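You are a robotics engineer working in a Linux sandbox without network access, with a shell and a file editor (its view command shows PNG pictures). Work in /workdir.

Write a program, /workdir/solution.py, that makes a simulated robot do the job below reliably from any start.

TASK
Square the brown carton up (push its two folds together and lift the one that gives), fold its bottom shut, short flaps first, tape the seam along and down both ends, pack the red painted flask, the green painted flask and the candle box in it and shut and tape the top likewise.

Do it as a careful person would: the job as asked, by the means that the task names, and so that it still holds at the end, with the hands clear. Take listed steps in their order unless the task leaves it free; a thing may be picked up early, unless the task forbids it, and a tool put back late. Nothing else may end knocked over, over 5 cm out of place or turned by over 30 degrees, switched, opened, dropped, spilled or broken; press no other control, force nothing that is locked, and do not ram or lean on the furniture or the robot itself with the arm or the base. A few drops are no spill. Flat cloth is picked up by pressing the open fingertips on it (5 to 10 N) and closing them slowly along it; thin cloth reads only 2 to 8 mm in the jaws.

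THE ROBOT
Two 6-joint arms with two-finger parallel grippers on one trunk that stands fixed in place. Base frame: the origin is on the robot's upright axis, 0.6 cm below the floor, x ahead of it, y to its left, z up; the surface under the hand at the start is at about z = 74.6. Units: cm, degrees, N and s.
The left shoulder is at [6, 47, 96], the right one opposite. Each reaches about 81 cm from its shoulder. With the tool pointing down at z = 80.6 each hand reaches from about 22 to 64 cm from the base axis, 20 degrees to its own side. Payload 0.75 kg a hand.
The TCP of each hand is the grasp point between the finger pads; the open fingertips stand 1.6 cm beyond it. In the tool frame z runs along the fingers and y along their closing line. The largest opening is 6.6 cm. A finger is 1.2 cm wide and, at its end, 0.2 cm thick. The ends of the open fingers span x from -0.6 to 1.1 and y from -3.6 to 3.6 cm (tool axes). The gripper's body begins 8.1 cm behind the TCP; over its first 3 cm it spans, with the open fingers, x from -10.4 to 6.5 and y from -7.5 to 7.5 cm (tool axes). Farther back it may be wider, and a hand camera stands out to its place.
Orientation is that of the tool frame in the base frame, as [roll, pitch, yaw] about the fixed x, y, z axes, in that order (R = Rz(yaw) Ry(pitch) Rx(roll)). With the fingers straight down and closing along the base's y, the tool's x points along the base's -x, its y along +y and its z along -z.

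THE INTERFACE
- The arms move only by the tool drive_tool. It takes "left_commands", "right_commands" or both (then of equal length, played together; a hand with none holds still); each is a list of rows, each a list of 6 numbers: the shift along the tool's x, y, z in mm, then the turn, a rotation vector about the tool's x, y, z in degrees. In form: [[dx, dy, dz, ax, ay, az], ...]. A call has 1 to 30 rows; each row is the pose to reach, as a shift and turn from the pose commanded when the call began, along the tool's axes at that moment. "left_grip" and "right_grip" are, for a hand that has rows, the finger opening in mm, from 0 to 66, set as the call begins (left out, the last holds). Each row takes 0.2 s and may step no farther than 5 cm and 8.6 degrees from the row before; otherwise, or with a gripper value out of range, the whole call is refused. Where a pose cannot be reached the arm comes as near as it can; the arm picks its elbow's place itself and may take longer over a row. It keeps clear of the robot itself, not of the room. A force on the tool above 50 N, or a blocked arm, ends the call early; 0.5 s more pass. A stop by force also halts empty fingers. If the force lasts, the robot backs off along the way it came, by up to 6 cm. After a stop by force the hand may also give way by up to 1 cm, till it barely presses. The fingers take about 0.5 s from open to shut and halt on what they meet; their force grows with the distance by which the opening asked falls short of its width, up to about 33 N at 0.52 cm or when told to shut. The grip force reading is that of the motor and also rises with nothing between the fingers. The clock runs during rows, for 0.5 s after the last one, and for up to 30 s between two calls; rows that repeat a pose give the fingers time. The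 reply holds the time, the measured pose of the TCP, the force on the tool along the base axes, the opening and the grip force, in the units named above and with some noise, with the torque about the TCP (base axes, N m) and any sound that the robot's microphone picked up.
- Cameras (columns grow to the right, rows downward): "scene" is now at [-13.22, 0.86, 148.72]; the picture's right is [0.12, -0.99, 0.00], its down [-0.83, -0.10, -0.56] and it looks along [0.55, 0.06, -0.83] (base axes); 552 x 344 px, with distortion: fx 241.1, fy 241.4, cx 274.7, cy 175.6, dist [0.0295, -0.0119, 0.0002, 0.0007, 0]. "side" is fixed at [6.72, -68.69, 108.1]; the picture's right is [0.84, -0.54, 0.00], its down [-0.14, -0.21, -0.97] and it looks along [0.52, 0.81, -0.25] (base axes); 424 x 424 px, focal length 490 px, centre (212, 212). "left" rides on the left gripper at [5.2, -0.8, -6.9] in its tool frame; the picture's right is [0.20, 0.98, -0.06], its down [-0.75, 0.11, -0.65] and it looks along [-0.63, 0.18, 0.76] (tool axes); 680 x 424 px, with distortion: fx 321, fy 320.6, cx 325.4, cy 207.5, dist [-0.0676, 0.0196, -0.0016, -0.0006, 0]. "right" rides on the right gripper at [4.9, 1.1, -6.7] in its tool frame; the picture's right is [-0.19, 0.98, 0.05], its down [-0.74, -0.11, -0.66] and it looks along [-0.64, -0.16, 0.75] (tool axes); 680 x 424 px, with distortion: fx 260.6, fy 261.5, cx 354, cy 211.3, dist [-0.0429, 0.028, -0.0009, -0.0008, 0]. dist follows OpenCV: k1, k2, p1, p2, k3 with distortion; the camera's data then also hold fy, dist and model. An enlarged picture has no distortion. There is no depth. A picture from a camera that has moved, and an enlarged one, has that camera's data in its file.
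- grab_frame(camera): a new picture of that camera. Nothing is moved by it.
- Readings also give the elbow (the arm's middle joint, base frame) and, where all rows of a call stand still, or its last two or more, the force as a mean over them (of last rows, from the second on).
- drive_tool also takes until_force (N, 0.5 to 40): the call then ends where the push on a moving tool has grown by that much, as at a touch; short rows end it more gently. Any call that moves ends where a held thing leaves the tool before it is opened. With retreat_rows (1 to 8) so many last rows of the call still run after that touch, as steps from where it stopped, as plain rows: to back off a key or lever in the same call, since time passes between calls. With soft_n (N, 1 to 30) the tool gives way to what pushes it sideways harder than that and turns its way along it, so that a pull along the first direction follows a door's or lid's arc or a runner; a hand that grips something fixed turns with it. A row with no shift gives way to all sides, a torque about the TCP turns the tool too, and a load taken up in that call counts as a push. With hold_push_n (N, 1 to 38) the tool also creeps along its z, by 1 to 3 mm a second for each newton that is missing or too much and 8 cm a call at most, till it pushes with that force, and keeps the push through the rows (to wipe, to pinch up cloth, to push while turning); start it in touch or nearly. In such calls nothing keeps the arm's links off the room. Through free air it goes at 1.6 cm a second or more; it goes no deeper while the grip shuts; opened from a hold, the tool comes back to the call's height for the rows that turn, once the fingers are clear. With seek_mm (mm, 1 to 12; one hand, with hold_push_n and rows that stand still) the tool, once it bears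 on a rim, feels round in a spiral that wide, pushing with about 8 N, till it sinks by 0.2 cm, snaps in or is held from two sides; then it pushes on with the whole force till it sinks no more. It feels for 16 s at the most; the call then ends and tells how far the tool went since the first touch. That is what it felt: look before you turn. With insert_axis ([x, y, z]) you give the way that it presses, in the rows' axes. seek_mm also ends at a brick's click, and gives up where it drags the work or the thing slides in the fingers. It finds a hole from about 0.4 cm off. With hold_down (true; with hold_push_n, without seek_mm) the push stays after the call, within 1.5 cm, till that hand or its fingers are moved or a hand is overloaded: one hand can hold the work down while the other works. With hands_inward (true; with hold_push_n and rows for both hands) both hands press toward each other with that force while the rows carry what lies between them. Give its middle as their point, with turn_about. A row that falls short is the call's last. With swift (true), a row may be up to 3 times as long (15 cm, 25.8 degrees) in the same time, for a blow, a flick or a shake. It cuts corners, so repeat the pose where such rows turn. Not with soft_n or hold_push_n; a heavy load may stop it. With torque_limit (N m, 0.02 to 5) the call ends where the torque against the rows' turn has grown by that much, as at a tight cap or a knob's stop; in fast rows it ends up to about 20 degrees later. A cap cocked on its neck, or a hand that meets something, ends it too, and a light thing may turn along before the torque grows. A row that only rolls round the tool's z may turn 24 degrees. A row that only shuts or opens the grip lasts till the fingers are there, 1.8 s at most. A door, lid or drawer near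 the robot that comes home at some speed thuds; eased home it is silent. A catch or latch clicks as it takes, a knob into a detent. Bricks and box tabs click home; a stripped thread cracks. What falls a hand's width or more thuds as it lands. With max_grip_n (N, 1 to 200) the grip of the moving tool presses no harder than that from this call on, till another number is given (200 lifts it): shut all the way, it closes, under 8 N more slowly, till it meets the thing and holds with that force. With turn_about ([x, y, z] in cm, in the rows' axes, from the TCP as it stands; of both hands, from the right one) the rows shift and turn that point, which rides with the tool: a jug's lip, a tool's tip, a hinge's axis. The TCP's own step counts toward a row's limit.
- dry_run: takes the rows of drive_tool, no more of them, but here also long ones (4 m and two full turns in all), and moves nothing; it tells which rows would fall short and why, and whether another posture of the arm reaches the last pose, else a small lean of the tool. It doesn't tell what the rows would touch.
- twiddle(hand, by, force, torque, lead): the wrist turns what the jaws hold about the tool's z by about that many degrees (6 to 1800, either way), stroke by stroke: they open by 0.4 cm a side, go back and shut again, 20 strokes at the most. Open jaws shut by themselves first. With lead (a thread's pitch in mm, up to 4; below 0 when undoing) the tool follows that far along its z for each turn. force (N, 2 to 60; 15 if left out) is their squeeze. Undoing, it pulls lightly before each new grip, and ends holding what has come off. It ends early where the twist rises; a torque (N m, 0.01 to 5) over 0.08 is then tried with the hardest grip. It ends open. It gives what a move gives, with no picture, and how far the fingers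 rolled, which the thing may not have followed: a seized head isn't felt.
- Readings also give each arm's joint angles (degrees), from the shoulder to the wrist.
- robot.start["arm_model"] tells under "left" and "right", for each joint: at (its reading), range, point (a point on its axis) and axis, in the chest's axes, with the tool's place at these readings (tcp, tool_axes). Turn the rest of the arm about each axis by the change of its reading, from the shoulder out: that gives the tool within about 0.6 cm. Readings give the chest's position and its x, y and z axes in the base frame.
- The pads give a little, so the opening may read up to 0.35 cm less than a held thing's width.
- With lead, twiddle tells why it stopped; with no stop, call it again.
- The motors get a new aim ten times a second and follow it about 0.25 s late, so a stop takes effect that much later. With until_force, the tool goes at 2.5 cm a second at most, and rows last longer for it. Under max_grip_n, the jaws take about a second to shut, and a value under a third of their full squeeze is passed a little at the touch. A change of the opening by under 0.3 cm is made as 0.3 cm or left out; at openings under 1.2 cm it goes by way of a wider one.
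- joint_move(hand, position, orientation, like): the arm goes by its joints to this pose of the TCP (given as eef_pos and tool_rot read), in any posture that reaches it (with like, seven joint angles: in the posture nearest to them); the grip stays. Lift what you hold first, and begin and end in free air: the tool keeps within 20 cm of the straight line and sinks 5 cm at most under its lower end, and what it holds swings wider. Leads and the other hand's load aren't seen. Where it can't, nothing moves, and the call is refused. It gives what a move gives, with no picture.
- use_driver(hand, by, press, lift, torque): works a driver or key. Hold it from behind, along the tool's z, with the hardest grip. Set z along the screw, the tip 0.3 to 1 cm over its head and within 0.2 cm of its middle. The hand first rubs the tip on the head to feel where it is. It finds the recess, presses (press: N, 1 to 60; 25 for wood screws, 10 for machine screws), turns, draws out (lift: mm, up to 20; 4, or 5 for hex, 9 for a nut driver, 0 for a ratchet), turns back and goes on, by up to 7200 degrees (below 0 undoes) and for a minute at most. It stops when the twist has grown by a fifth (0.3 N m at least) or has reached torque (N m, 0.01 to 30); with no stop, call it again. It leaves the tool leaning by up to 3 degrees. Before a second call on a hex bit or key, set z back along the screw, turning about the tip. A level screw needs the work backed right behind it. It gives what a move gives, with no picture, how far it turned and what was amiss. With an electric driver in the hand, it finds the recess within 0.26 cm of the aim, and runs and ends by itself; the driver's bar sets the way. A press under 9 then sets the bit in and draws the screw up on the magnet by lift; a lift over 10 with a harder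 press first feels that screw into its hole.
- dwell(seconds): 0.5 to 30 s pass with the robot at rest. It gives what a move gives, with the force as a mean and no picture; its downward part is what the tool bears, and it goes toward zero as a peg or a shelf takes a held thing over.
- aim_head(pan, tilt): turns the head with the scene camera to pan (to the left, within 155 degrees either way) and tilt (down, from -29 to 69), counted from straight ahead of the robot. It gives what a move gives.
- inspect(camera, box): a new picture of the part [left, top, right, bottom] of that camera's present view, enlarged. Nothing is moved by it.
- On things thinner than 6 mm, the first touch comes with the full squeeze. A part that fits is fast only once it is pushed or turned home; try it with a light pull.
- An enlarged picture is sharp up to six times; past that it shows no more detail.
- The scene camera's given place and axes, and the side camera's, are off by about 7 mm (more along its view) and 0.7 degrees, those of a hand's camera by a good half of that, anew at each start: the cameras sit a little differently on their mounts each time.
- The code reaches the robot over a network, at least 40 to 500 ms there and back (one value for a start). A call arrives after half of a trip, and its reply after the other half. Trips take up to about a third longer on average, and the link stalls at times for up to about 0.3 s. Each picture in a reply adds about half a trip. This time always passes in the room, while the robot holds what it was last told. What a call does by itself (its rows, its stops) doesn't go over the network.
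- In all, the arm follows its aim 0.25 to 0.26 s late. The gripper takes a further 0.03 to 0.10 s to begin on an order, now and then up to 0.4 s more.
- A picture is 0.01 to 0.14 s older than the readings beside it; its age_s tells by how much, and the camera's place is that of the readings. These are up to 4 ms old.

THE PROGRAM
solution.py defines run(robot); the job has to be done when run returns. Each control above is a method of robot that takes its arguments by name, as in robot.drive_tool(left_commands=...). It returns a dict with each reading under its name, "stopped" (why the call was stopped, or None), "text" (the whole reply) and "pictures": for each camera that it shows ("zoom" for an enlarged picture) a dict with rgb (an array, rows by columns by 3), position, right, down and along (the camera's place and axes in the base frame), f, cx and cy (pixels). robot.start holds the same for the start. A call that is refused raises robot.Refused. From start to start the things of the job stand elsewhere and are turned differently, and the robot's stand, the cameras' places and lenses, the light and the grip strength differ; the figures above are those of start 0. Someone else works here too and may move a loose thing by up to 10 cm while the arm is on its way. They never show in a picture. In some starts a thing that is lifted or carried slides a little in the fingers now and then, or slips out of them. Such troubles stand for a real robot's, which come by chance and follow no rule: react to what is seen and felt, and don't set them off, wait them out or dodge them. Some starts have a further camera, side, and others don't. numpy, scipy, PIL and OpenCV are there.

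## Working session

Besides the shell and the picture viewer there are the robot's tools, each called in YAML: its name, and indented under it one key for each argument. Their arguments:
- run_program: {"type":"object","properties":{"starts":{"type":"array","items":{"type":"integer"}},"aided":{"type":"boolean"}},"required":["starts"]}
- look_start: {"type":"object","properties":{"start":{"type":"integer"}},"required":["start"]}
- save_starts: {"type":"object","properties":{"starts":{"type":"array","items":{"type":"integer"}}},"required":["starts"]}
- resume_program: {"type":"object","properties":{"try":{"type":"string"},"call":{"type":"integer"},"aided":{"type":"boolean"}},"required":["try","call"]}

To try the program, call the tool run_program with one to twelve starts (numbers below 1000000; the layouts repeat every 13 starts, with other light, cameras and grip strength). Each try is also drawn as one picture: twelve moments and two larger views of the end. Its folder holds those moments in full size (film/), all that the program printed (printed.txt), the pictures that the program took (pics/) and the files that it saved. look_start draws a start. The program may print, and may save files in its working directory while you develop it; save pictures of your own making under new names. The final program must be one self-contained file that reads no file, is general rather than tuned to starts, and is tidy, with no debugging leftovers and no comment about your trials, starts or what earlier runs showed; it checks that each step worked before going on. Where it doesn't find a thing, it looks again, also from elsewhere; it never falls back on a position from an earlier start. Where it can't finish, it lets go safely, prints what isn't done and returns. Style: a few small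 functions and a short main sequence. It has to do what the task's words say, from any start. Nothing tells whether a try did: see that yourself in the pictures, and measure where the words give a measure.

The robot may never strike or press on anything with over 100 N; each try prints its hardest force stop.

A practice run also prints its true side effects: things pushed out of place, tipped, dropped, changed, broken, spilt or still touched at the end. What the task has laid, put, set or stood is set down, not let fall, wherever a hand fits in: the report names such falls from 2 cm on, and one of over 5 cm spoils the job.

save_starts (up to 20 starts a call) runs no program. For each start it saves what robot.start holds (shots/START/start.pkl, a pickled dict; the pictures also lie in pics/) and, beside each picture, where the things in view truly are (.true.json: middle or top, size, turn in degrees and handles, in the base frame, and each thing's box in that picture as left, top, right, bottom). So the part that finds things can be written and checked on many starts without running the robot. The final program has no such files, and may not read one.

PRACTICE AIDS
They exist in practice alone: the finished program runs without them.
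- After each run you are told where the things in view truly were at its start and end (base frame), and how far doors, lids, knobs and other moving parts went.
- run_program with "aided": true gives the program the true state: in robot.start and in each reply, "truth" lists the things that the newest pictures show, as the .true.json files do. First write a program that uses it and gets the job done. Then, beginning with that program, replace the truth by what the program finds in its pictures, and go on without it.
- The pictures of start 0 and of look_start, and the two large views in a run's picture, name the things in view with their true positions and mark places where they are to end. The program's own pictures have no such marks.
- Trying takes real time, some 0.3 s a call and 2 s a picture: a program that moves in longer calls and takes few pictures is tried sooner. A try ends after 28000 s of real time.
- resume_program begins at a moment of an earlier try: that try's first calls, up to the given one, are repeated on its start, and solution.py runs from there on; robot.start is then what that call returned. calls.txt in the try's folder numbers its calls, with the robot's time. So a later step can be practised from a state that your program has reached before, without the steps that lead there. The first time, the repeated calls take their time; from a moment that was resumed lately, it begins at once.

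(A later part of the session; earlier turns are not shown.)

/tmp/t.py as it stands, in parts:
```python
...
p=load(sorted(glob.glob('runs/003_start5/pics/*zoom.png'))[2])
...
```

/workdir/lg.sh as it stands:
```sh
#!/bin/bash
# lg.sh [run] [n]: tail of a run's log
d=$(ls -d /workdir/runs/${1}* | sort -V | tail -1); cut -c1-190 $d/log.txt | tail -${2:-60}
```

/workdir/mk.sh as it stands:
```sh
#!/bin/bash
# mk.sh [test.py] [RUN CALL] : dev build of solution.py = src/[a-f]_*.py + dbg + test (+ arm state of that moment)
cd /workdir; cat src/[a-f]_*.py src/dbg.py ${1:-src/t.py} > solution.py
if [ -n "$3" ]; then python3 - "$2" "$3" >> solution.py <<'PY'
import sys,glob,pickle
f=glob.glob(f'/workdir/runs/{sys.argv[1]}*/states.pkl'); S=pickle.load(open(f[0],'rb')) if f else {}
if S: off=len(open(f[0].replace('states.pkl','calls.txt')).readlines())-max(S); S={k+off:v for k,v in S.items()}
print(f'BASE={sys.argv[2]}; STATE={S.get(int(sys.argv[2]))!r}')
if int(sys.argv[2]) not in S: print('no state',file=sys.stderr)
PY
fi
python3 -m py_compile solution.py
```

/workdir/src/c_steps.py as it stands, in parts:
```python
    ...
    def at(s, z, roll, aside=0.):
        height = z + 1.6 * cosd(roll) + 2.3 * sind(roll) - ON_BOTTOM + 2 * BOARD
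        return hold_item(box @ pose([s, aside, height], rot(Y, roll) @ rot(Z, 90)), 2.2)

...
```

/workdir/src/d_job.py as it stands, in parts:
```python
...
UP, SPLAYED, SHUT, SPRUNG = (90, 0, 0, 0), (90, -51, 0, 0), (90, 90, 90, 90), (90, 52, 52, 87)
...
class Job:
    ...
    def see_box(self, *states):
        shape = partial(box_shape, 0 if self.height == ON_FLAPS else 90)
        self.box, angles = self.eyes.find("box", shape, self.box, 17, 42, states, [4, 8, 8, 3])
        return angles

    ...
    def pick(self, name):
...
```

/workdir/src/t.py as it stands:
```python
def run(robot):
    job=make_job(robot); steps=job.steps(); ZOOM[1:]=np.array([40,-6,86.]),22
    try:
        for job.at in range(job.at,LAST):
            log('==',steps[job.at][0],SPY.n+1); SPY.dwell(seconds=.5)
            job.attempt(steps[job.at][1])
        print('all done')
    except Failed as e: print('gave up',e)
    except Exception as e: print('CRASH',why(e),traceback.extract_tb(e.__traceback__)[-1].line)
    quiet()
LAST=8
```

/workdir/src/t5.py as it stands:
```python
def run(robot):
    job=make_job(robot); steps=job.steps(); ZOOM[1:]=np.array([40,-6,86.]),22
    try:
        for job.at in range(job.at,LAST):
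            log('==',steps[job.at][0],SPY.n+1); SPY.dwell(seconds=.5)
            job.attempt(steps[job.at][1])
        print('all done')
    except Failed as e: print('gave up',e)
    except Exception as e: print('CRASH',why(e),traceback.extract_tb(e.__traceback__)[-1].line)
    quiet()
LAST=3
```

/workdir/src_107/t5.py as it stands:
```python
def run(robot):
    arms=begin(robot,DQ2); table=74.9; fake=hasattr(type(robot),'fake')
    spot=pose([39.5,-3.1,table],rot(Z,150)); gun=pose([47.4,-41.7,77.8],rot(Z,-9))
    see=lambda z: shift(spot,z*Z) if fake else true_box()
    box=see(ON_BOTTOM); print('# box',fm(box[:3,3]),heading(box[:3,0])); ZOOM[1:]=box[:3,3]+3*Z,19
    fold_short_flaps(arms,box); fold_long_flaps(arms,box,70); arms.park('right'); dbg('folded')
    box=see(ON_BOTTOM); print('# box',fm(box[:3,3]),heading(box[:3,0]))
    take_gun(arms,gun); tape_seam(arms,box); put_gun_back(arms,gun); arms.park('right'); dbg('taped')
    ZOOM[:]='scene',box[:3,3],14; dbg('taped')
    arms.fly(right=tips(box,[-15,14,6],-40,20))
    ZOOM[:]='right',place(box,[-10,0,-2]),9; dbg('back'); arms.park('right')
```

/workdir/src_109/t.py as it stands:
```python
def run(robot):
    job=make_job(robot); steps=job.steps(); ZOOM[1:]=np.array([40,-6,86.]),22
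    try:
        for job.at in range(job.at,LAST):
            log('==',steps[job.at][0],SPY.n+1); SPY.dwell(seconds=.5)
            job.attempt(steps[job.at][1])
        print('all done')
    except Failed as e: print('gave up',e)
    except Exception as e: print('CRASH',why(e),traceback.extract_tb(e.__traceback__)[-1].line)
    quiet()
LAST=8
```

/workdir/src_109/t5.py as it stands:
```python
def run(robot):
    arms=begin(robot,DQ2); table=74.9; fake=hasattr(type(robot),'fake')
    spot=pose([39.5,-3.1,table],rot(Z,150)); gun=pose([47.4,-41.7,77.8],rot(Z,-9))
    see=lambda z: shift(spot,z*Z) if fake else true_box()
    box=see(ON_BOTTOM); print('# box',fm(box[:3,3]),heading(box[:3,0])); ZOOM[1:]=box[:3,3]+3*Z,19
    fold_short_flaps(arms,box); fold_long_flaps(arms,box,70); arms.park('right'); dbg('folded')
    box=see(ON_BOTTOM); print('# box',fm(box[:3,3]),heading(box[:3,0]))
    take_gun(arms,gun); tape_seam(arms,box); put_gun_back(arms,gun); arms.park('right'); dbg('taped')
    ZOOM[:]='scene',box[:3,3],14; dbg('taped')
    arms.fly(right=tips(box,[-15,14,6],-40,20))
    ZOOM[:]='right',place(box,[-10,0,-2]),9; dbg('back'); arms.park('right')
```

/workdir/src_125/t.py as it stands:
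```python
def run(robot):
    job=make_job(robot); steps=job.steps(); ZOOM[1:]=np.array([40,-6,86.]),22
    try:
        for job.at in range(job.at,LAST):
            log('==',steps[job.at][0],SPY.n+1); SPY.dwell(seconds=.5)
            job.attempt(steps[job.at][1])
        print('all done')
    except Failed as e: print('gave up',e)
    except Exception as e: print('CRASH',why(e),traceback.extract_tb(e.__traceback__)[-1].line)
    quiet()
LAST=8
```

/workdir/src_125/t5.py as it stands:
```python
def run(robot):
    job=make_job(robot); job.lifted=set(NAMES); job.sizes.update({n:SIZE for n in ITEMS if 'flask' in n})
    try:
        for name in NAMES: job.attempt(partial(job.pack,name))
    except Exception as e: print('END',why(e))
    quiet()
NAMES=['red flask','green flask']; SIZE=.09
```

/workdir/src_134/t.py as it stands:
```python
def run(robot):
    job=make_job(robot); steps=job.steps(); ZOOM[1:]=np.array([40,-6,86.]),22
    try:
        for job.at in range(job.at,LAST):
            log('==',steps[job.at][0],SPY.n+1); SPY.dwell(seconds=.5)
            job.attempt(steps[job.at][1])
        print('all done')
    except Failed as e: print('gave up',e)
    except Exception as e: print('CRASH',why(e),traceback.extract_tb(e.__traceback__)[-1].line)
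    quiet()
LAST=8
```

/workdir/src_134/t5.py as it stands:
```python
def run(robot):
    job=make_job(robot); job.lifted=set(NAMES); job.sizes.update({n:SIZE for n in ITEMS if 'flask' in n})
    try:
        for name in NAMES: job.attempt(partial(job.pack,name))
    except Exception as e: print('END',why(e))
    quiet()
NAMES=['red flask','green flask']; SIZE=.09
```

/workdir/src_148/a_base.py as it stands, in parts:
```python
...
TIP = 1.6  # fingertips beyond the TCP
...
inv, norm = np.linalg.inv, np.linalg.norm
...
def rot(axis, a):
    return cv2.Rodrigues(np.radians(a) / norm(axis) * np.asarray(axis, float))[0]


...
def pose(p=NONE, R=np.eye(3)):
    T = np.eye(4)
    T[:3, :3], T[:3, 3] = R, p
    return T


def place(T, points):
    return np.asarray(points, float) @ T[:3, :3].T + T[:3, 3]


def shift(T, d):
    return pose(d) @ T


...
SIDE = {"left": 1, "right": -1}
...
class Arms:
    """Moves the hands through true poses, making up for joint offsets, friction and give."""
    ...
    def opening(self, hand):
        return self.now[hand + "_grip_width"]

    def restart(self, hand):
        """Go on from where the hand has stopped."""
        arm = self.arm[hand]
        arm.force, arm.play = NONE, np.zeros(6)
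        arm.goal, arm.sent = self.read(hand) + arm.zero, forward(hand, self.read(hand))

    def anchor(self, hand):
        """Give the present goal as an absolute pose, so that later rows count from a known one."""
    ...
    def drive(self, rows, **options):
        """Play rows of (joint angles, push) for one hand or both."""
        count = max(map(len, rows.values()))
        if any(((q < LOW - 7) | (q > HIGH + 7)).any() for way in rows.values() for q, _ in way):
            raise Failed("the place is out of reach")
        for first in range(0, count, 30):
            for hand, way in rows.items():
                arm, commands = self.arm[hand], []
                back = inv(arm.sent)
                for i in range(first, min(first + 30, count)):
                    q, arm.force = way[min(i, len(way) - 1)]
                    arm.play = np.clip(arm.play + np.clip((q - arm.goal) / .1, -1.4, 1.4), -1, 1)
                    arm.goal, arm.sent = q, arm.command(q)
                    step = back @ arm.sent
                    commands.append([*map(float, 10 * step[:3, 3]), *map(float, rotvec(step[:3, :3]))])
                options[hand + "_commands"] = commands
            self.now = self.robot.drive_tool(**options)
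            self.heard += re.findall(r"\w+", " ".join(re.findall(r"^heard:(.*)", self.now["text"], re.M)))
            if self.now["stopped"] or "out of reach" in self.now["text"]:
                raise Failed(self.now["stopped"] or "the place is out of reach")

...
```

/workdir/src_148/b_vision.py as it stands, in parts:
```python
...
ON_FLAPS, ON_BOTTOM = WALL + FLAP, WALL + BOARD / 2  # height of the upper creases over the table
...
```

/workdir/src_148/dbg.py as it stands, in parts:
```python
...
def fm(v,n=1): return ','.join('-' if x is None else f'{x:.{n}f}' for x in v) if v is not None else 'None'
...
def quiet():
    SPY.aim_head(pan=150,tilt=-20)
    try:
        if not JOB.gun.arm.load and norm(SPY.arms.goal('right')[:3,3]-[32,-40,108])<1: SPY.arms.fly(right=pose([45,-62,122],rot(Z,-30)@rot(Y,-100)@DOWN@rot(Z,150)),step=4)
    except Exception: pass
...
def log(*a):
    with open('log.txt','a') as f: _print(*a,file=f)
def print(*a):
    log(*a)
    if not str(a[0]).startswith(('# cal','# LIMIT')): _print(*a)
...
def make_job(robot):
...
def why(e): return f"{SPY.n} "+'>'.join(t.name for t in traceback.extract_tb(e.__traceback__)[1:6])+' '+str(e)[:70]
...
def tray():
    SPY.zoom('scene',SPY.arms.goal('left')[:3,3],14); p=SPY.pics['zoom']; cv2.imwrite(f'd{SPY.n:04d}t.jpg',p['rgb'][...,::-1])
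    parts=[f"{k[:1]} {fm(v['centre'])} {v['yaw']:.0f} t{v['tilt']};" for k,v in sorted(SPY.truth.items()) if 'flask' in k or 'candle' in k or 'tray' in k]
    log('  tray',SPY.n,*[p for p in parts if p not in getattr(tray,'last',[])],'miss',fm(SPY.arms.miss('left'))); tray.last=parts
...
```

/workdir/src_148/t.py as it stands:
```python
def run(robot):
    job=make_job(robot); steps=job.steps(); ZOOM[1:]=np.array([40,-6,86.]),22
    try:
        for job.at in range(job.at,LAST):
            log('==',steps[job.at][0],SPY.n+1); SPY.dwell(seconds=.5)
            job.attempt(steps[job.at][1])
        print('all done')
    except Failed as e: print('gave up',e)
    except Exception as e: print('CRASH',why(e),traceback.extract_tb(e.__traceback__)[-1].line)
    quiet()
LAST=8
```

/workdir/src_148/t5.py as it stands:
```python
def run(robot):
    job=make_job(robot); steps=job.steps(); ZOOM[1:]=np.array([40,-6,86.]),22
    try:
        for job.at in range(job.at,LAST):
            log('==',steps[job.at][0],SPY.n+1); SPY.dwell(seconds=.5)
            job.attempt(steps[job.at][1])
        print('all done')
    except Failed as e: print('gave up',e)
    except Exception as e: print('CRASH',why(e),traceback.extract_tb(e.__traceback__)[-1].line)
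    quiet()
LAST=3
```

```bash
cd /workdir && cat pm.py; cat src/b_vision.py
```

```text
# pm.py run first last kind cols scale : montage of a tidy run's own pictures
import sys,glob,cv2,numpy as np,os
r,a,b,kind,cols,k=sys.argv[1],int(sys.argv[2]),int(sys.argv[3]),sys.argv[4],int(sys.argv[5]),float(sys.argv[6])
import json
fs=[f for f in sorted(glob.glob(f'/workdir/runs/{r}/pics/*.png')) if a<=int(os.path.basename(f)[:3])<=b]
def ok(f):
    if kind=='all': return True
    if 'zoom' not in f: return False
    d=json.load(open(f[:-4]+'.json')); al=[0,(d['cx']-276)/d['f']]
    return kind=='zoom' or (al[1]>.12 if kind=='tray' else al[1]<-.3 if kind=='gun' else -.3<al[1]<.12)
ims=[]
for f in filter(ok,fs):
    im=cv2.resize(cv2.imread(f),(int(552*k),int(344*k)),interpolation=cv2.INTER_AREA); cv2.putText(im,os.path.basename(f)[:3],(2,14),0,.5,(0,0,255),1); ims.append(im)
H,W=ims[0].shape[:2]; S=np.zeros((H*-(-len(ims)//cols),W*cols,3),np.uint8)
for n,i in enumerate(ims): S[n//cols*H:n//cols*H+H,n%cols*W:n%cols*W+W]=i
cv2.imwrite('/tmp/a.png',S); print(len(ims))

# ---------------------------------------------------------------- seeing

HALF = np.array([10.18, 7.68])  # the middle planes of the carton's walls
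BOARD, FLAP, WALL = .36, 7.6, 9.1
ON_FLAPS, ON_BOTTOM = WALL + FLAP, WALL + BOARD / 2  # height of the upper creases over the table


def camera_pose(picture):
    return pose(picture["position"], np.c_[picture["right"], picture["down"], picture["along"]])


class View:
    """A picture, freed of distortion and colour cast, with the pose of its camera."""

    def __init__(self, picture, T):
        f, rgb = picture["f"], picture["rgb"]
        self.pose = T
        self.K = np.array([[f, 0, picture["cx"] - .5], [0, picture.get("fy") or f, picture["cy"] - .5], [0, 0, 1]])
        if picture.get("dist") is not None:
            rgb = cv2.undistort(rgb, self.K, np.array(picture["dist"], float))
        rgb = cv2.GaussianBlur(rgb.astype(np.float32), (0, 0), .8)
        self.rgb = rgb / np.median(rgb[rgb[..., 2] >= np.percentile(rgb[..., 2], 85)], axis=0)

    def project(self, points):
        p = place(inv(self.pose), points) @ self.K.T
        return p[..., :2] / np.maximum(p[..., 2:], 1)


def sample(image, at):
    return map_coordinates(image, [at[..., 1], at[..., 0]], order=1, cval=np.nan)


def ramp(value, low, high):
    return np.clip((value - low) / (high - low), 0, 1)


def brown(view):
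    """How much each pixel looks like card; nan where the dark robot hides the scene."""
    r, _, b = view.rgb.transpose(2, 0, 1)
    warm = (r - b) / (r + b + .08)
    robot = cv2.morphologyEx(np.uint8((r < .42) & (warm < .12)), cv2.MORPH_OPEN, np.ones((7, 7)))
    return np.where(cv2.dilate(robot, np.ones((7, 7))), np.nan, ramp(warm, .06, .2))


def block(x, y, z):
    return np.array(np.meshgrid(x, y, z), float).reshape(3, -1).T


def outline(view, parts, gap=5):
    """Points on the outline of some convex parts, as weights of their corners, and their outward normals."""
    uv = view.project(np.vstack(parts))
    ends = np.cumsum([0] + [len(part) for part in parts])
    hulls = [a + cv2.convexHull(np.float32(uv[a:b]), returnPoints=False).ravel() for a, b in zip(ends, ends[1:])]
    first, second = np.concatenate(hulls), np.concatenate([np.roll(hull, -1) for hull in hulls])
    length = norm(uv[second] - uv[first], axis=1) + 1e-6
    normals = (uv[second] - uv[first]) @ [[0, -1], [1, 0]] / length[:, None]
    way = np.r_[0, np.cumsum(length.clip(0, 100 * gap))]
    k, side = np.modf(np.interp(np.arange(gap / 2, way[-1], gap), way, np.arange(len(way))))
    side, corners = side.astype(int), np.eye(len(uv))
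    weights = corners[first[side]] * (1 - k[:, None]) + corners[second[side]] * k[:, None]
    free = np.ones(len(side), bool)
    for out in .2, 4:
        beyond = (weights @ uv + out * normals[side]) @ normals.T - (uv[first] * normals).sum(1)
        free &= np.maximum.reduceat(beyond, np.cumsum([0] + [len(h) for h in hulls[:-1]]), axis=1).min(1) > 0
    return weights[free], normals[side][free]


def search(shots, shapes, guess, within, turns, step):
    """Pose on the table, near a guess, at which the shapes' outlines best divide their colours from the rest."""
    steps = np.arange(-within, within + .01, step)
    shifts, best = block(steps, steps, [0]), (-np.inf, guess)
    for a in turns:
        T, score = pose(guess[:3, 3], rot(Z, a) @ guess[:3, :3]), 1
        for (view, colour), parts in zip(shots, shapes):
            weights, normals = outline(view, [place(T, part) for part in parts], 8)
            uv = view.project(weights @ place(T, np.vstack(parts)) + shifts[:, None])
            margin = .8 * step * view.K[0, 0] / norm(guess[:3, 3] - view.pose[:3, 3]) * normals
            contrast = np.nan_to_num(sample(colour, uv - margin) - sample(colour, uv + margin))
            score = score * np.maximum(contrast.mean(1), .01)
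        if score.max() > best[0]:
            best = score.max(), shift(T, shifts[score.argmax()])
    return best[1]


def edges(view, colour, parts, width):
    """Outline points with an edge of the colour within some pixels, those edges, and how many points are in view."""
    weights, normals = outline(view, parts)
    uv, steps = view.project(weights @ np.vstack(parts)), np.linspace(-width, width, 33)
    lines = sample(colour, uv[:, None] + steps[:, None] * normals[:, None])
    drop = np.nan_to_num(-gaussian_filter1d(lines, 2, order=1, mode="nearest", truncate=2.5))
    drop *= 40 / width * np.hypot(width / 8, 1.2)
    peak = drop * (abs(np.arange(33) - drop.argmax(1)[:, None]) < 8)
    peak = np.maximum(peak - .7 * drop.max(1, keepdims=True), 0) + 1e-9
    found, shown = drop.max(1) > .2, max(np.isfinite(lines.sum(1)).sum(), .3 * len(lines), 1)
    return weights[found], normals[found], (uv + (peak @ steps / peak.sum(1))[:, None] * normals)[found], shown


def refine(shots, model, x, scatter, widths, middle=None):
    """Parameters that lay a model's outlines on the edges in (view, colour) shots, and how well each then fits."""
    middle = x if middle is None else middle
    for width in widths:
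        pairs = [(view, *edges(view, colour, parts, width)) for (view, colour), parts in zip(shots, model(x))]

        def misses(x):
            return [((view.project(weights @ np.vstack(parts)) - uv) * normals).sum(1)
                    for (view, weights, normals, uv, _), parts in zip(pairs, model(x))]

        for _ in range(3):
            trust = 1 / np.hypot(width / 4, np.concatenate(misses(x))) / 3
            x = least_squares(lambda x: np.r_[trust * np.concatenate(misses(x)), (x - middle) / scatter], x,
                              method="lm", max_nfev=len(x) + 2).x
    return x, np.array([(abs(miss) < 1.5).sum() / pair[-1] for miss, pair in zip(misses(x), pairs)])


def carton(shear=90, top=(0, 0, 0, 0), bottom=(0, 0, 0, 0)):
    """The panels of the carton about its middle: x runs along the long walls and y toward the top flaps."""
    up, parts = 7.5 * np.array([cosd(shear), 0, sind(shear)]), []
    for i, (middle, turn) in enumerate(((-up, 0), (10 * X, shear), (up, 180), (-10 * X, 180 + shear))):
        half, height = (7.5, 4.2) if i % 2 else (10, WALL / 2)
        wall, board = pose(middle, rot(Y, -turn)) @ pose(-BOARD / 2 * Z), [-BOARD / 2, BOARD / 2]
        parts.append(place(wall, block([-half, half], [-height, height], board)))
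        for end, angle in (1, top[i]), (-1, bottom[i]):
            flap = block([.3 - half, half - .3], [0, end * FLAP], board)
            parts.append(place(wall @ pose(end * height * Y, rot(X, end * angle)), flap))
    return np.array(parts)


def card(view):
    """Lit and shaded card alike against the pale table; finer than brown, but less choosy."""
    return 0 * brown(view) + view.rgb @ [2, 0, -3]


def red(view):
    return ramp(view.rgb @ [1, -2, 1] / (view.rgb[..., 0] + .1), .15, .55)


def green(view):
    return ramp(view.rgb @ [-1, 1, 0] / (view.rgb[..., 1] + .1), -.05, .25)


def yellow(view):
    return ramp(view.rgb @ [0, 1, -1] / (view.rgb[..., 1] + .1), .3, .55)


def tan(view):
    return 1.5 * (np.log(view.rgb[..., 1] + .1) + brown(view))


def white(view):
    return 2.5 * view.rgb[..., 0].clip(.7, 1.2)


def pale(view):
    return np.float32(view.rgb[..., 2] > np.maximum(.7, .75 * view.rgb[..., 0]))


def ring(x, y, z, square=1.):
    """Corners of an oval across the x axis."""
    c = np.c_[cosd(np.arange(0, 360, 15)), sind(np.arange(0, 360, 15))]
    return np.c_[np.full(24, x), np.sign(c) * abs(c)**square * [y, z]]


def gun_shape():
    hub = ring(2.4, 3.72, 3.72)[:, ::-1] + [3.7, 1, 0]
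    handle = np.vstack([ring(x, 1.05, 1.62, .3) for x in (-15, -2.35)]) + [0, -1.75, 0]
    return [(red, [hub]), (red, [handle])]


def flask_shape(paint, size=0.):
    body = np.vstack([ring(-1.1, 2.6, 1.45, .7), ring(2.2, 2.6, 1.45, .7), ring(3.2, 2.3, 1.3, .8), ring(4.1, 1, .9)])
    neck = np.vstack([ring(3.5, .85, .85), ring(5, .85, .85)])
    k = [1 + size, 1 + size, 1]
    return [(paint, [k * body, k * neck]), (tan, [k * block([-6.1, -1.2], [-2.85, 2.85], [1.2])])]


def candles_shape(size=0.):
    k = [1 + size, 1 + size, 1]
    return [(colour, [k * block([-4.5, 4.5], [-2.25, y], [1.6])]) for colour, y in ((yellow, -1.27), (white, 2.25))]


def locate(view, shape, guess, within, turn, sizes=(), scatter=(), step=.6):
    """Pose and sizes of a thing on the table and how well it fits; shape(*sizes) gives its (colour, parts)."""
    colours, parts = zip(*shape(*sizes))
    shots = [(view, colour(view)) for colour in colours]
    found = search(shots, parts, guess, within, range(-turn, turn + 1, 6), step)

    def at(x):
        return pose(found[:3, 3] + [x[0], x[1], 0], rot(Z, x[2]) @ found[:3, :3])

    def model(x):
        return [[place(at(x), part) for part in parts] for _, parts in shape(*x[3:])]

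    x, share = refine(shots, model, np.r_[NONE, sizes], np.r_[2, 2, 8, scatter], (20 * step, 12 * step, 5, 3))
    return at(x), x[3:], share.min()


def merit(view, shape, T, sizes, share):
    """How good a fit is, by its edges and by the area of its colour that it takes in."""
    (colour, parts), mask = shape(*sizes)[0], np.zeros(view.rgb.shape[:2], np.uint8)
    for part in parts:
        cv2.fillConvexPoly(mask, cv2.convexHull(np.int32(view.project(place(T, part)))), 1)
    return share * np.nansum(2 * colour(view)[mask > 0] - 1)**3


class Eyes:
    """The cameras, with what has been learnt about their mounts."""

    def __init__(self, arms):
        self.arms, self.robot = arms, arms.robot
        self.error = {camera: np.zeros(6) for camera in ("scene", *SIDE)}
        self.robot.aim_head(pan=0, tilt=52)
        self.wide = self.robot.grab_frame(camera="scene")["pictures"]["scene"]

    def scene(self, centre, radius):
        """Enlarged picture from the head of what lies around a point."""
        wide = View(self.wide, camera_pose(self.wide))
        size = np.array(wide.rgb.shape[1::-1])
        half = radius * wide.K[0, 0] / norm(centre - wide.pose[:3, 3]) * size / size[1]
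        box = np.clip(wide.project(centre) + [-half, half], 0, size)
        picture = self.robot.inspect(camera="scene", box=[int(v) for v in box.ravel()])["pictures"]["zoom"]
        return View(picture, wide.pose @ nudge(self.error["scene"]) @ inv(wide.pose) @ camera_pose(picture))

    def hand(self, hand):
        picture = self.robot.grab_frame(camera=hand)["pictures"][hand]
        mount = inv(forward(hand, self.arms.read(hand))) @ camera_pose(picture)
        return View(picture, self.arms.at(hand) @ mount @ nudge(self.error[hand]))

    def find(self, name, shape, guess, radius, turn=180, options=((),), scatter=()):
        """Pose and sizes of a thing round about a guess, seen from the head or else from a hand."""
        hand = "left" if guess[1, 3] > 10 else "right"
        within, step = max(15, 30 - radius), np.clip(radius / 16, .6, 1)
        for camera in "scene", "scene", hand:
            if camera == hand:
                self.arms.fly(**{hand: view_poses(hand, guess[:3, 3] + 4 * Z, 1, 14)})
            view = self.hand(hand) if camera == hand else self.scene(guess[:3, 3], radius + 10)
            T, sizes, share = max((locate(view, shape, guess, within, turn, sizes, scatter, step) for sizes in options),
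                                  key=lambda fit: merit(view, shape, *fit))
            if camera == hand:
                self.arms.park(hand)
            else:
                view = self.scene(place(T, np.vstack(shape(*sizes)[0][1])).mean(0), radius)
                T, sizes, share = locate(view, shape, T, 0, 0, sizes, scatter, step)
            seen(name, view, shape, T, sizes, share)
            if share > .35:
                return T, sizes
        raise Failed(f"the {name} is not to be seen")

    def find_askew(self, name, shape, guess, size):
        """Pose of a thing that may have fallen and lean on something, seen by the left hand from several sides."""
        T = locate(self.scene(guess[:3, 3], 18), partial(shape, size), guess, 22, 180)[0]
        views, shape = [], shape(size)
        for where in view_poses("left", T[:3, 3], 4, ON_FLAPS + 1):
            self.arms.fly(left=where, left_grip=66)
            views.append(self.hand("left"))
        self.arms.park("left")
        shots = [(view, colour(view)) for view in views for colour, _ in shape]
        scatter = np.array([2, 2, 1, 15, 15, 15])

        def model(x):
            return [[place(T @ nudge(x), part) for part in parts] for _, parts in shape] * len(views)

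        x, share = max((refine(shots, model, np.r_[z * Z, lean, 0], scatter, (20, 12, 8, 5, 3), 0 * scatter)
                        for *lean, z in block([-14, 0, 14], [-14, 0, 14], [0, 1])), key=lambda fit: fit[1].sum())
        seen_all(name, views, shape, T, x, share, size)
        if share.mean() < .35:
            raise Failed(f"the {name} is not to be seen")
        return T @ nudge(x)

    def confirm(self, name, shape, T, radius):
        """Look whether a thing has been moved while the arm was on its way."""
        found, _, share = locate(self.scene(T[:3, 3], radius + 10), shape, T, 12, 180, step=np.clip(radius / 16, .6, 1))
        log('# confirm', fm((found - T)[:2, 3]), f'{share:.2f}')
        if share > .3 and not is_near(T, found, 1.5, 12):
            raise Failed(f"the {name} has been moved")

    def held(self, shape, hand, guess):
        """Pose in the tool frame of a pinched thing, which may have slid or swivelled between the pads."""
        view = self.scene((hand @ guess)[:3, 3], 20)

        def model(x):
            return [[place(hand @ nudge(x) @ guess, part) for part in parts] for _, parts in shape]

        shots, scatter = [(view, colour(view)) for colour, _ in shape], np.array([.8, .1, .8, .5, 8, .5])
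        x, share = max((refine(shots, model, np.r_[NONE, swivel * Y], scatter, (40, 24, 14, 8, 4, 3))
                        for swivel in (0, 25, -25)), key=lambda fit: fit[1].sum())
        seen('gun ' + fm(x) + ' ' + fm(share, 2), view, lambda: shape, hand @ nudge(x) @ guess, (), share.max())
        return nudge(x) @ guess if share.max() > .3 else guess

    def calibrate(self, flat):
        """Learn the joint offsets and the cameras' errors from all-round pictures of the flat carton."""
        looks = [("scene", None, self.scene(flat[:3, 3], 18))]
        for hand in SIDE:
            for T in view_poses(hand, flat[:3, 3], 10):
                self.arms.fly(**{hand: T}, step=4.)
                looks.append((hand, self.arms.read(hand), self.hand(hand)))
            self.arms.park(hand)
        parts, head = carton(2), camera_pose(self.wide)
        of_arm = [.8, .4, .4, 2.5, 2.5, 2.5, .35, .35, .5, .35, .35, .35]
        scatter = np.r_[3, 3, 3, .01, .01, 5, [.7] * 6, of_arm, of_arm]

        def model(x):
            moved, scene, *hands = x.reshape(6, 6)
            for camera, q, view in looks:
                zero, mount = hands[:2] if camera == "left" else hands[2:]
                if camera == "scene":
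                    true = head @ nudge(scene) @ inv(head) @ view.pose
                else:
                    true = forward(camera, q + zero) @ inv(forward(camera, q)) @ view.pose @ nudge(mount)
                yield place(view.pose @ inv(true) @ flat @ nudge(moved), parts)

        x = 0 * scatter
        for colour, widths in (brown, (64, 40, 24, 14, 8)), (card, (5, 3)):
            x, share = refine([(view, colour(view)) for *_, view in looks], model, x, scatter, widths, 0 * scatter)
        print('# cal', fm(np.sort(share)[:5]), 'dq', fm(x[12:18]), fm(x[24:30]))
        if np.sort(share)[3] < .5 or share[0] < .5:
            raise Failed("the pictures of the flat carton do not agree")
        moved, self.error["scene"], left, self.error["left"], right, self.error["right"] = x.reshape(6, 6)
        for hand, zero in zip(SIDE, (left, right)):
            arm = self.arms.arm[hand]
            arm.zero, arm.goal = zero, arm.goal + zero
        return flat @ nudge(moved)


def view_poses(hand, centre, count, height=0.):
    """Some widely differing TCP poses from which a hand's camera sees a point, all of the hand a height above it."""
    own, poses = heading(SHOULDER[hand] - centre), []
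    for side, zenith, roll in block(range(-60, 61, 20), [5, 20, 35, 50], range(-150, 151, 30)):
        R = rot(Z, own + side + 180) @ rot(Y, -zenith) @ DOWN @ rot(Z, roll)
        T = pose(centre - 34 * R[:, 2], R @ rot(Y, 28)) @ pose([-5, 0, 7])
        q, (x, _, z) = inverse(hand, T), place(T, HAND).T
        off_work = T[2, 3] > centre[2] + 16 and T[0, 3] < centre[0] + 10 and min(z) > centre[2] + height
        off_body = all((x > 13) | (z > 91))
        if off_work and off_body and leeway(hand, [T], False) > 16 and 50 < q[2] < 155 and q[4] > 21:
            poses.append((q, T))
    if not poses:
        raise Failed("the hand's camera can't get a view of the place")
    chosen = [min(poses, key=lambda p: norm(p[0][[3, 5]]))]
    while len(chosen) < count:
        chosen.append(max(poses, key=lambda p: min(norm((p[0] - q) * [2, 2, 2, 1, 1.5, .7]) for q, _ in chosen)))
    return [T for _, T in sorted(chosen, key=lambda p: p[0][5])]
```

```bash
cd /workdir && ls runs/149_start160/pics | grep png | wc -l; python3 pm.py 149_start160 0 999 tray 6 .5
```

```text
119
32
```

View /tmp/a.png

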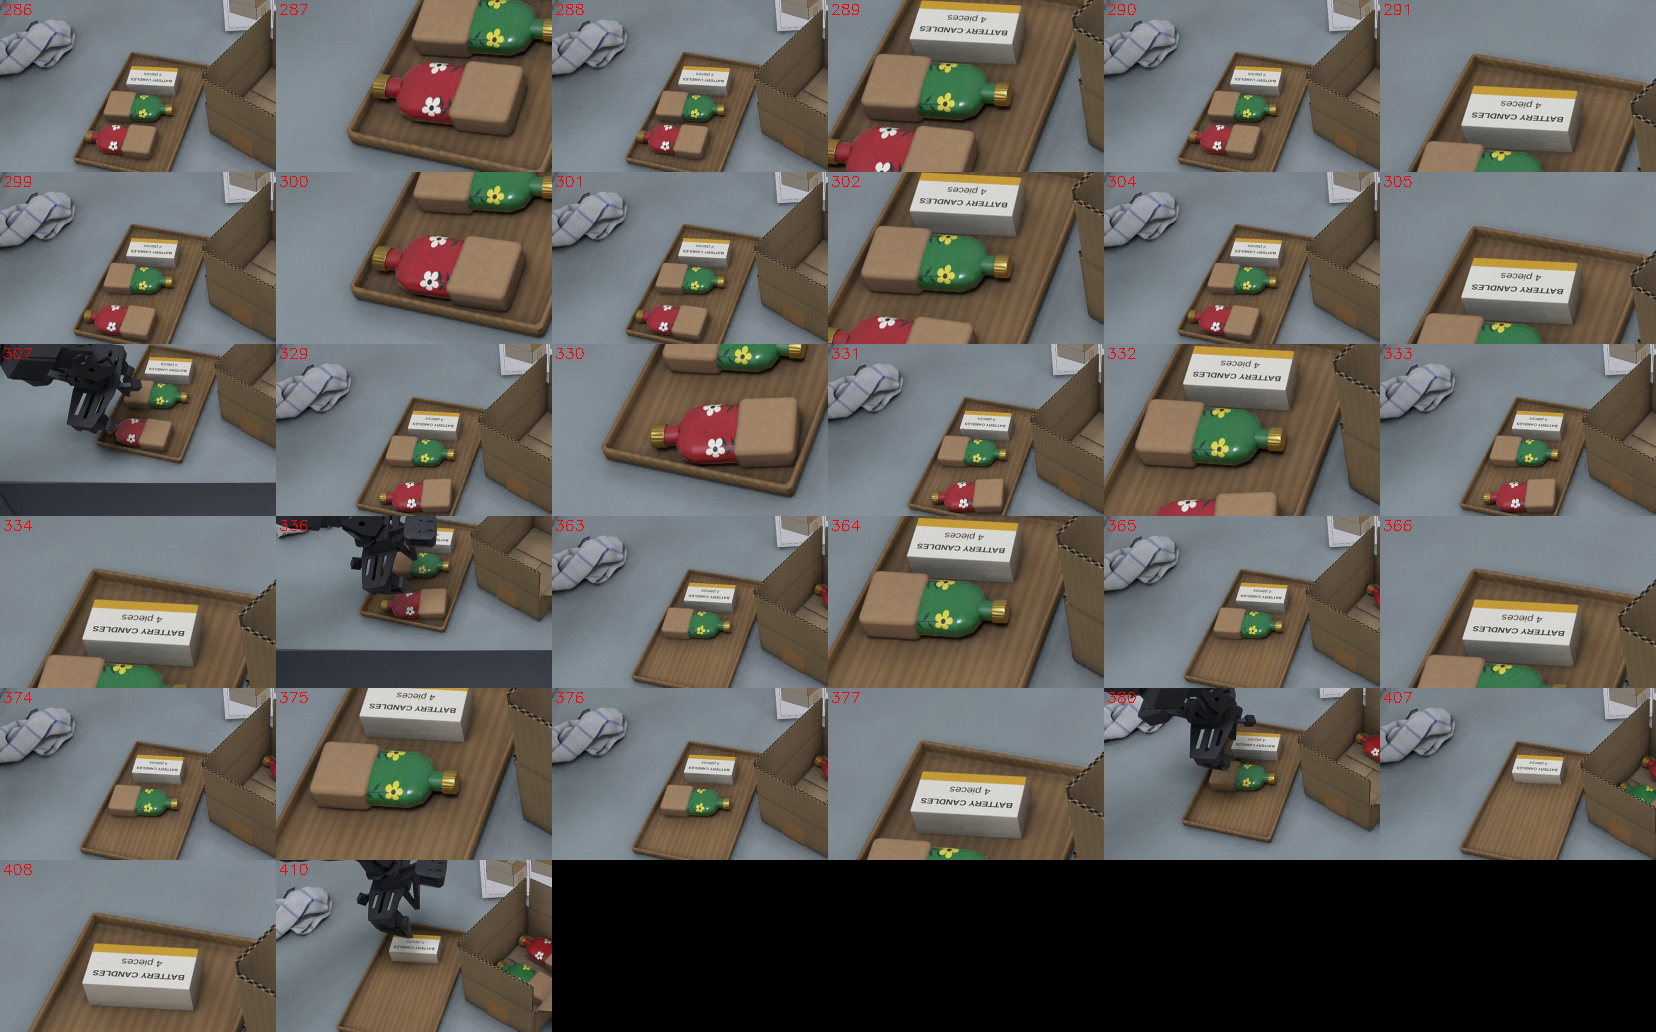

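```bash
cd /workdir && sed 's/^LAST=.*/LAST=1/' src/t5.py > src/t1.py && ./mk.sh src/t1.py; awk '$0 ~ / 6[0-6][0-9]\./' runs/150_start161/calls.txt | tr '\n' ';' | sed 's/ s / /g; s/drive_tool/d/g'
```

```text
241 600.1 d;242 604.4 d;243 606.0 d;244 607.5 d;245 610.5 d;246 610.7 inspect;247 611.3 inspect;248 615.0 d;249 615.1 grab_frame;250 618.5 d;251 618.6 inspect;252 620.7 inspect;253 621.0 inspect;254 623.2 inspect;255 623.5 inspect;256 625.7 inspect;257 629.2 d;258 629.4 inspect;259 631.2 d;260 632.4 d;261 636.3 d;262 637.9 d;263 639.5 d;264 640.7 d;265 642.4 d;266 643.2 joint_move;267 644.9 d;268 645.7 joint_move;269 647.1 d;270 652.2 d;271 656.8 d;272 660.3 d;273 662.0 d;274 662.1 inspect;275 663.1 inspect;276 666.7 d;277 666.8 grab_frame;
```

run_program:
  starts: [160,161]
  aided: true

```text
start 160: the program ran to its end; ended at 160 s after 58 calls; force stops 0; side effects: none; picture: runs/161_start160/film.png
truly, at the start (base frame, cm): brown carton middle [39.0, -6.2, 73.9], turned -105.0 degrees; red painted flask middle [34.0, 25.3, 75.7], turned 82.0 degrees; brown carton inside top [35.1, -5.2, 81.6], turned -105.0 degrees; green painted flask middle [41.3, 22.8, 75.7], turned -95.0 degrees; candle box middle [48.1, 21.1, 75.9], turned 86.0 degrees; order tray middle [41.4, 21.7, 74.6], turned -103.0 degrees; brown carton left bottom flap middle [31.9, -1.7, 74.6], turned to 0.0 degrees (shut 90.0, open 0.0); brown carton left wall middle [39.6, -3.8, 74.6], turned to 2.0 degrees (shut 90.0, open 0.0); brown carton front bottom flap middle [30.9, -4.1, 73.9], turned to 0.0 degrees (shut 90.0, open 0.0); brown carton back bottom flap middle [27.0, -18.6, 74.8], turned to 0.0 degrees (shut 90.0, open 0.0); brown carton back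 wall middle [35.2, -20.7, 74.8], turned to 178.0 degrees (shut 90.0, open 0.0); brown carton left top flap middle [47.3, -5.8, 74.6], turned to 0.0 degrees (shut 90.0, open 0.0); brown carton front top flap middle [47.1, -8.3, 73.9], turned to 0.0 degrees (shut 90.0, open 0.0); brown carton back top flap middle [43.3, -22.8, 74.8], turned to 0.0 degrees (shut 90.0, open 0.0); checked cloth middle [58.3, 49.1, 75.8], its own corners [[65.0, 49.1, 76.8], [64.2, 41.5, 73.9], [64.7, 43.5, 76.6], [53.6, 59.7, 73.8]], 22% lying open
truly, at the end (base frame, cm): brown carton middle [39.0, -6.2, 73.9], turned -105.0 degrees; red painted flask middle [34.0, 25.3, 75.7], turned 82.0 degrees; brown carton inside top [35.1, -5.2, 81.6], turned -105.0 degrees; green painted flask middle [41.3, 22.8, 75.7], turned -95.0 degrees; candle box middle [48.1, 21.1, 75.9], turned 86.0 degrees; red tape gun middle [41.9, -43.5, 76.6], turned -44.0 degrees; brown carton right wall middle [34.5, -23.1, 74.2], turned to 2.0 degrees (shut 90.0, open 0.0); brown carton right top flap middle [42.2, -25.2, 74.2], turned to -0.0 degrees (shut 90.0, open 0.0); brown carton back wall middle [35.2, -20.7, 74.8], turned to 178.0 degrees (shut 90.0, open 0.0); brown carton back top flap middle [43.3, -22.8, 74.8], turned to 0.0 degrees (shut 90.0, open 0.0); brown carton right bottom flap middle [26.8, -21.1, 74.2], turned to -0.0 degrees (shut 90.0, open 0.0); brown carton back bottom flap middle [27.0, -18.6, 74.8], turned to 0.0 degrees (shut 90.0, open 0.0); order tray middle [41.4, 21.7, 74.6], turned -103.0 degrees; checked cloth middle [58.3, 49.1, 75.8], its own corners [[65.0, 49.1, 76.8], [64.2, 41.5, 73.9], [64.7, 43.5, 76.6], [53.6, 59.7, 73.8]], 22% lying open
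truly, parts that move: brown carton left bottom flap turns from 90 (shut) to 0 (open) degrees: 0 at the start, 0 to 0 on the way, 0 at the end; brown carton left wall turns from 90 (shut) to 0 (open) degrees: 2 at the start, 2 to 2 on the way, 2 at the end; brown carton front bottom flap turns from 90 (shut) to 0 (open) degrees: 0 at the start, 0 to 0 on the way, 0 at the end; brown carton back bottom flap turns from 90 (shut) to 0 (open) degrees: 0 at the start, 0 to 0 on the way, 0 at the end; brown carton back wall turns from 90 (shut) to 0 (open) degrees: 178 at the start, 178 to 178 on the way, 178 at the end; brown carton left top flap turns from 90 (shut) to 0 (open) degrees: 0 at the start, 0 to 0 on the way, 0 at the end; brown carton front top flap turns from 90 (shut) to 0 (open) degrees: 0 at the start, 0 to 0 on the way, 0 at the end; brown carton back top flap turns from 90 (shut) to 0 (open) degrees: 0 at the start, 0 to 0 on the way, 0 at the end
all done

start 161: the program ran to its end; ended at 164 s after 60 calls; force stops 0; side effects: none; picture: runs/161_start161/film.png
truly, at the start (base frame, cm): brown carton middle [47.4, 0.3, 75.0], turned -85.0 degrees; red painted flask middle [43.1, 28.6, 76.9], turned 75.0 degrees; brown carton inside top [43.5, 0.0, 82.7], turned -85.0 degrees; green painted flask middle [51.6, 26.0, 76.9], turned 78.0 degrees; candle box middle [60.5, 27.0, 76.8], turned -13.0 degrees; brown carton left bottom flap middle [39.2, 2.1, 75.7], turned to 0.0 degrees (shut 90.0, open 0.0); brown carton front bottom flap middle [39.1, -0.4, 75.0], turned to 0.0 degrees (shut 90.0, open 0.0); brown carton back bottom flap middle [40.5, -15.4, 75.9], turned to 0.0 degrees (shut 90.0, open 0.0); brown carton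 left wall middle [47.2, 2.8, 75.7], turned to 2.0 degrees (shut 90.0, open 0.0); brown carton right bottom flap middle [41.1, -17.8, 75.3], turned to -0.0 degrees (shut 90.0, open 0.0); brown carton back wall middle [48.8, -14.6, 75.9], turned to 178.0 degrees (shut 90.0, open 0.0); brown carton right wall middle [49.1, -17.1, 75.3], turned to 2.0 degrees (shut 90.0, open 0.0); brown carton left top flap middle [55.1, 3.6, 75.7], turned to 0.0 degrees (shut 90.0, open 0.0); brown carton front top flap middle [55.8, 1.1, 75.0], turned to 0.0 degrees (shut 90.0, open 0.0); order tray middle [52.5, 26.0, 75.7], turned -92.0 degrees; brown carton back top flap middle [57.2, -13.8, 75.9], turned to 0.0 degrees (shut 90.0, open 0.0)
truly, at the end (base frame, cm): brown carton middle [47.4, 0.3, 75.0], turned -85.0 degrees; red painted flask middle [43.1, 28.6, 76.9], turned 75.0 degrees; brown carton inside top [43.5, 0.0, 82.7], turned -85.0 degrees; green painted flask middle [51.6, 26.0, 76.9], turned 78.0 degrees; candle box middle [60.5, 27.0, 76.8], turned -13.0 degrees; order tray middle [52.5, 26.0, 75.7], turned -92.0 degrees
truly, parts that move: brown carton left bottom flap turns from 90 (shut) to 0 (open) degrees: 0 at the start, 0 to 0 on the way, 0 at the end; brown carton front bottom flap turns from 90 (shut) to 0 (open) degrees: 0 at the start, 0 to 0 on the way, 0 at the end; brown carton back bottom flap turns from 90 (shut) to 0 (open) degrees: 0 at the start, 0 to 0 on the way, 0 at the end; brown carton left wall turns from 90 (shut) to 0 (open) degrees: 2 at the start, 2 to 2 on the way, 2 at the end; brown carton right bottom flap turns from 90 (shut) to 0 (open) degrees: -0 at the start, -0 to -0 on the way, -0 at the end; brown carton back wall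 turns from 90 (shut) to 0 (open) degrees: 178 at the start, 178 to 178 on the way, 178 at the end; brown carton right wall turns from 90 (shut) to 0 (open) degrees: 2 at the start, 2 to 2 on the way, 2 at the end; brown carton left top flap turns from 90 (shut) to 0 (open) degrees: 0 at the start, 0 to 0 on the way, 0 at the end
all done
```

```bash
cd /workdir && cat > src/t6.py <<'E'
FINE=1
_grip=Arms.grip
def grip(self,h,mm):
    _grip(self,h,mm); T=SPY.arms.at('left'); tray(); p=SPY.grab_frame(camera='left')['pictures']['left']; cv2.imwrite(f'd{SPY.n:04d}h.jpg',p['rgb'][...,::-1])
    t=SPY.truth['red painted flask']; log('grip',mm,self.opening(h),'tips in item',fm(place(inv(pose(t['centre'],rot(Z,t['yaw'])))@T,TIP*Z)),t['size'])
Arms.grip=grip
def run(robot):
    job=make_job(robot)
    for h in SIDE: job.arms.restart(h); job.arms.anchor(h)
    job.height=ON_BOTTOM; job.spot[1,3]=-3.3; job.box=shift(job.spot,job.height*Z)
    try:
        job.see_box(SPLAYED); job.pick('red flask'); print('picked')
    except Failed as e: print('gave up',why(e))
    except Exception as e: print('CRASH',why(e),traceback.extract_tb(e.__traceback__)[-1].line)
    quiet()
E
./mk.sh src/t6.py 161_start160 56
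```

```text
(no output)
```

resume_program:
  try: "149_start160"
  call: 257
  aided: true

```text
start 160: the program crashed; ended at 659 s after 5 calls; force stops 0; side effects: none; picture: runs/162_start160/film.png
truly, at the start (base frame, cm): brown carton middle [39.0, -6.2, 73.9], turned -105.0 degrees; red painted flask middle [34.0, 25.3, 75.7], turned 82.0 degrees; brown carton inside top [35.1, -5.2, 81.6], turned -105.0 degrees; green painted flask middle [41.3, 22.8, 75.7], turned -95.0 degrees; candle box middle [48.1, 21.1, 75.9], turned 86.0 degrees; order tray middle [41.4, 21.7, 74.6], turned -103.0 degrees; brown carton left bottom flap middle [31.9, -1.7, 74.6], turned to 0.0 degrees (shut 90.0, open 0.0); brown carton left wall middle [39.6, -3.8, 74.6], turned to 2.0 degrees (shut 90.0, open 0.0); brown carton front bottom flap middle [30.9, -4.1, 73.9], turned to 0.0 degrees (shut 90.0, open 0.0); brown carton back bottom flap middle [27.0, -18.6, 74.8], turned to 0.0 degrees (shut 90.0, open 0.0); brown carton back wall middle [35.2, -20.7, 74.8], turned to 178.0 degrees (shut 90.0, open 0.0); brown carton left top flap middle [47.3, -5.8, 74.6], turned to 0.0 degrees (shut 90.0, open 0.0); brown carton front top flap middle [47.1, -8.3, 73.9], turned to 0.0 degrees (shut 90.0, open 0.0); brown carton back top flap middle [43.3, -22.8, 74.8], turned to 0.0 degrees (shut 90.0, open 0.0); checked cloth middle [58.3, 49.1, 75.8], its own corners [[65.0, 49.1, 76.8], [64.2, 41.5, 73.9], [64.7, 43.5, 76.6], [53.6, 59.7, 73.8]], 22% lying open
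truly, at the end (base frame, cm): brown carton middle [45.0, 3.2, 78.5], turned -36.0 degrees; red painted flask middle [32.1, 25.2, 75.7], turned 80.0 degrees; brown carton inside top [40.5, -3.0, 74.5], turned -36.0 degrees; green painted flask middle [41.3, 22.8, 75.7], turned -95.0 degrees; candle box middle [48.0, 21.1, 75.9], turned 86.0 degrees; red tape gun middle [42.3, -43.7, 76.6], turned -44.0 degrees; brown carton back top flap middle [34.7, -12.0, 85.4], turned to -51.7 degrees (shut 90.0, open 0.0); order tray middle [41.4, 21.7, 74.6], turned -103.0 degrees; brown carton right top flap middle [49.0, -9.1, 86.5], turned to -0.0 degrees (shut 90.0, open 0.0); checked cloth middle [58.3, 49.1, 75.8], its own corners [[65.0, 49.1, 76.8], [64.2, 41.5, 73.9], [64.7, 43.5, 76.6], [53.6, 59.7, 73.8]], 22% lying open; brown carton left top flap middle [32.5, 2.8, 86.5], turned to 0.0 degrees (shut 90.0, open 0.0); brown carton back wall middle [36.5, -9.5, 78.5], turned to 92.4 degrees (shut 90.0, open 0.0); brown carton front top flap middle [45.0, 3.3, 86.9], turned to -0.4 degrees (shut 90.0, open 0.0)
truly, parts that move: brown carton left bottom flap turns from 90 (shut) to 0 (open) degrees: 0 at the start, 0 to 95.2 on the way, 89.8 at the end; brown carton left wall turns from 90 (shut) to 0 (open) degrees: 2 at the start, 2 to 135 on the way, 87.6 at the end; brown carton front bottom flap turns from 90 (shut) to 0 (open) degrees: 0 at the start, -1.1 to 90.5 on the way, 90.1 at the end; brown carton back bottom flap turns from 90 (shut) to 0 (open) degrees: 0 at the start, -10.2 to 90.3 on the way, 90.1 at the end; brown carton back wall turns from 90 (shut) to 0 (open) degrees: 178 at the start, 45 to 178 on the way, 92.4 at the end; brown carton left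 top flap turns from 90 (shut) to 0 (open) degrees: 0 at the start, 0 to 0 on the way, 0 at the end; brown carton front top flap turns from 90 (shut) to 0 (open) degrees: 0 at the start, -2.8 to 2.4 on the way, -0.4 at the end; brown carton back top flap turns from 90 (shut) to 0 (open) degrees: 0 at the start, -99.5 to 4.1 on the way, -51.7 at the end
Traceback (most recent call last):
  File "solution.py", line 1709, in run
    job.height=ON_BOTTOM; job.spot[1,3]=-3.3; job.box=shift(job.spot,job.height*Z)
                          ~~~~~~~~^^^^^
TypeError: 'NoneType' object does not support item assignment
```

```bash
cd /workdir && ./lg.sh 162 40; ./mk.sh src/t6.py 161_start161 58
```

```text
  jm left 60 0.0,0.0,0.0,0.0,0.0,0.0 moved -0.1,0.0,0.0,0.0,0.0,0.0 other 0.0
  jm right 61 0.0,0.0,0.0,0.0,0.0,0.0 moved 0.0,0.0,0.0,-0.2,0.0,0.0 other 0.0
```

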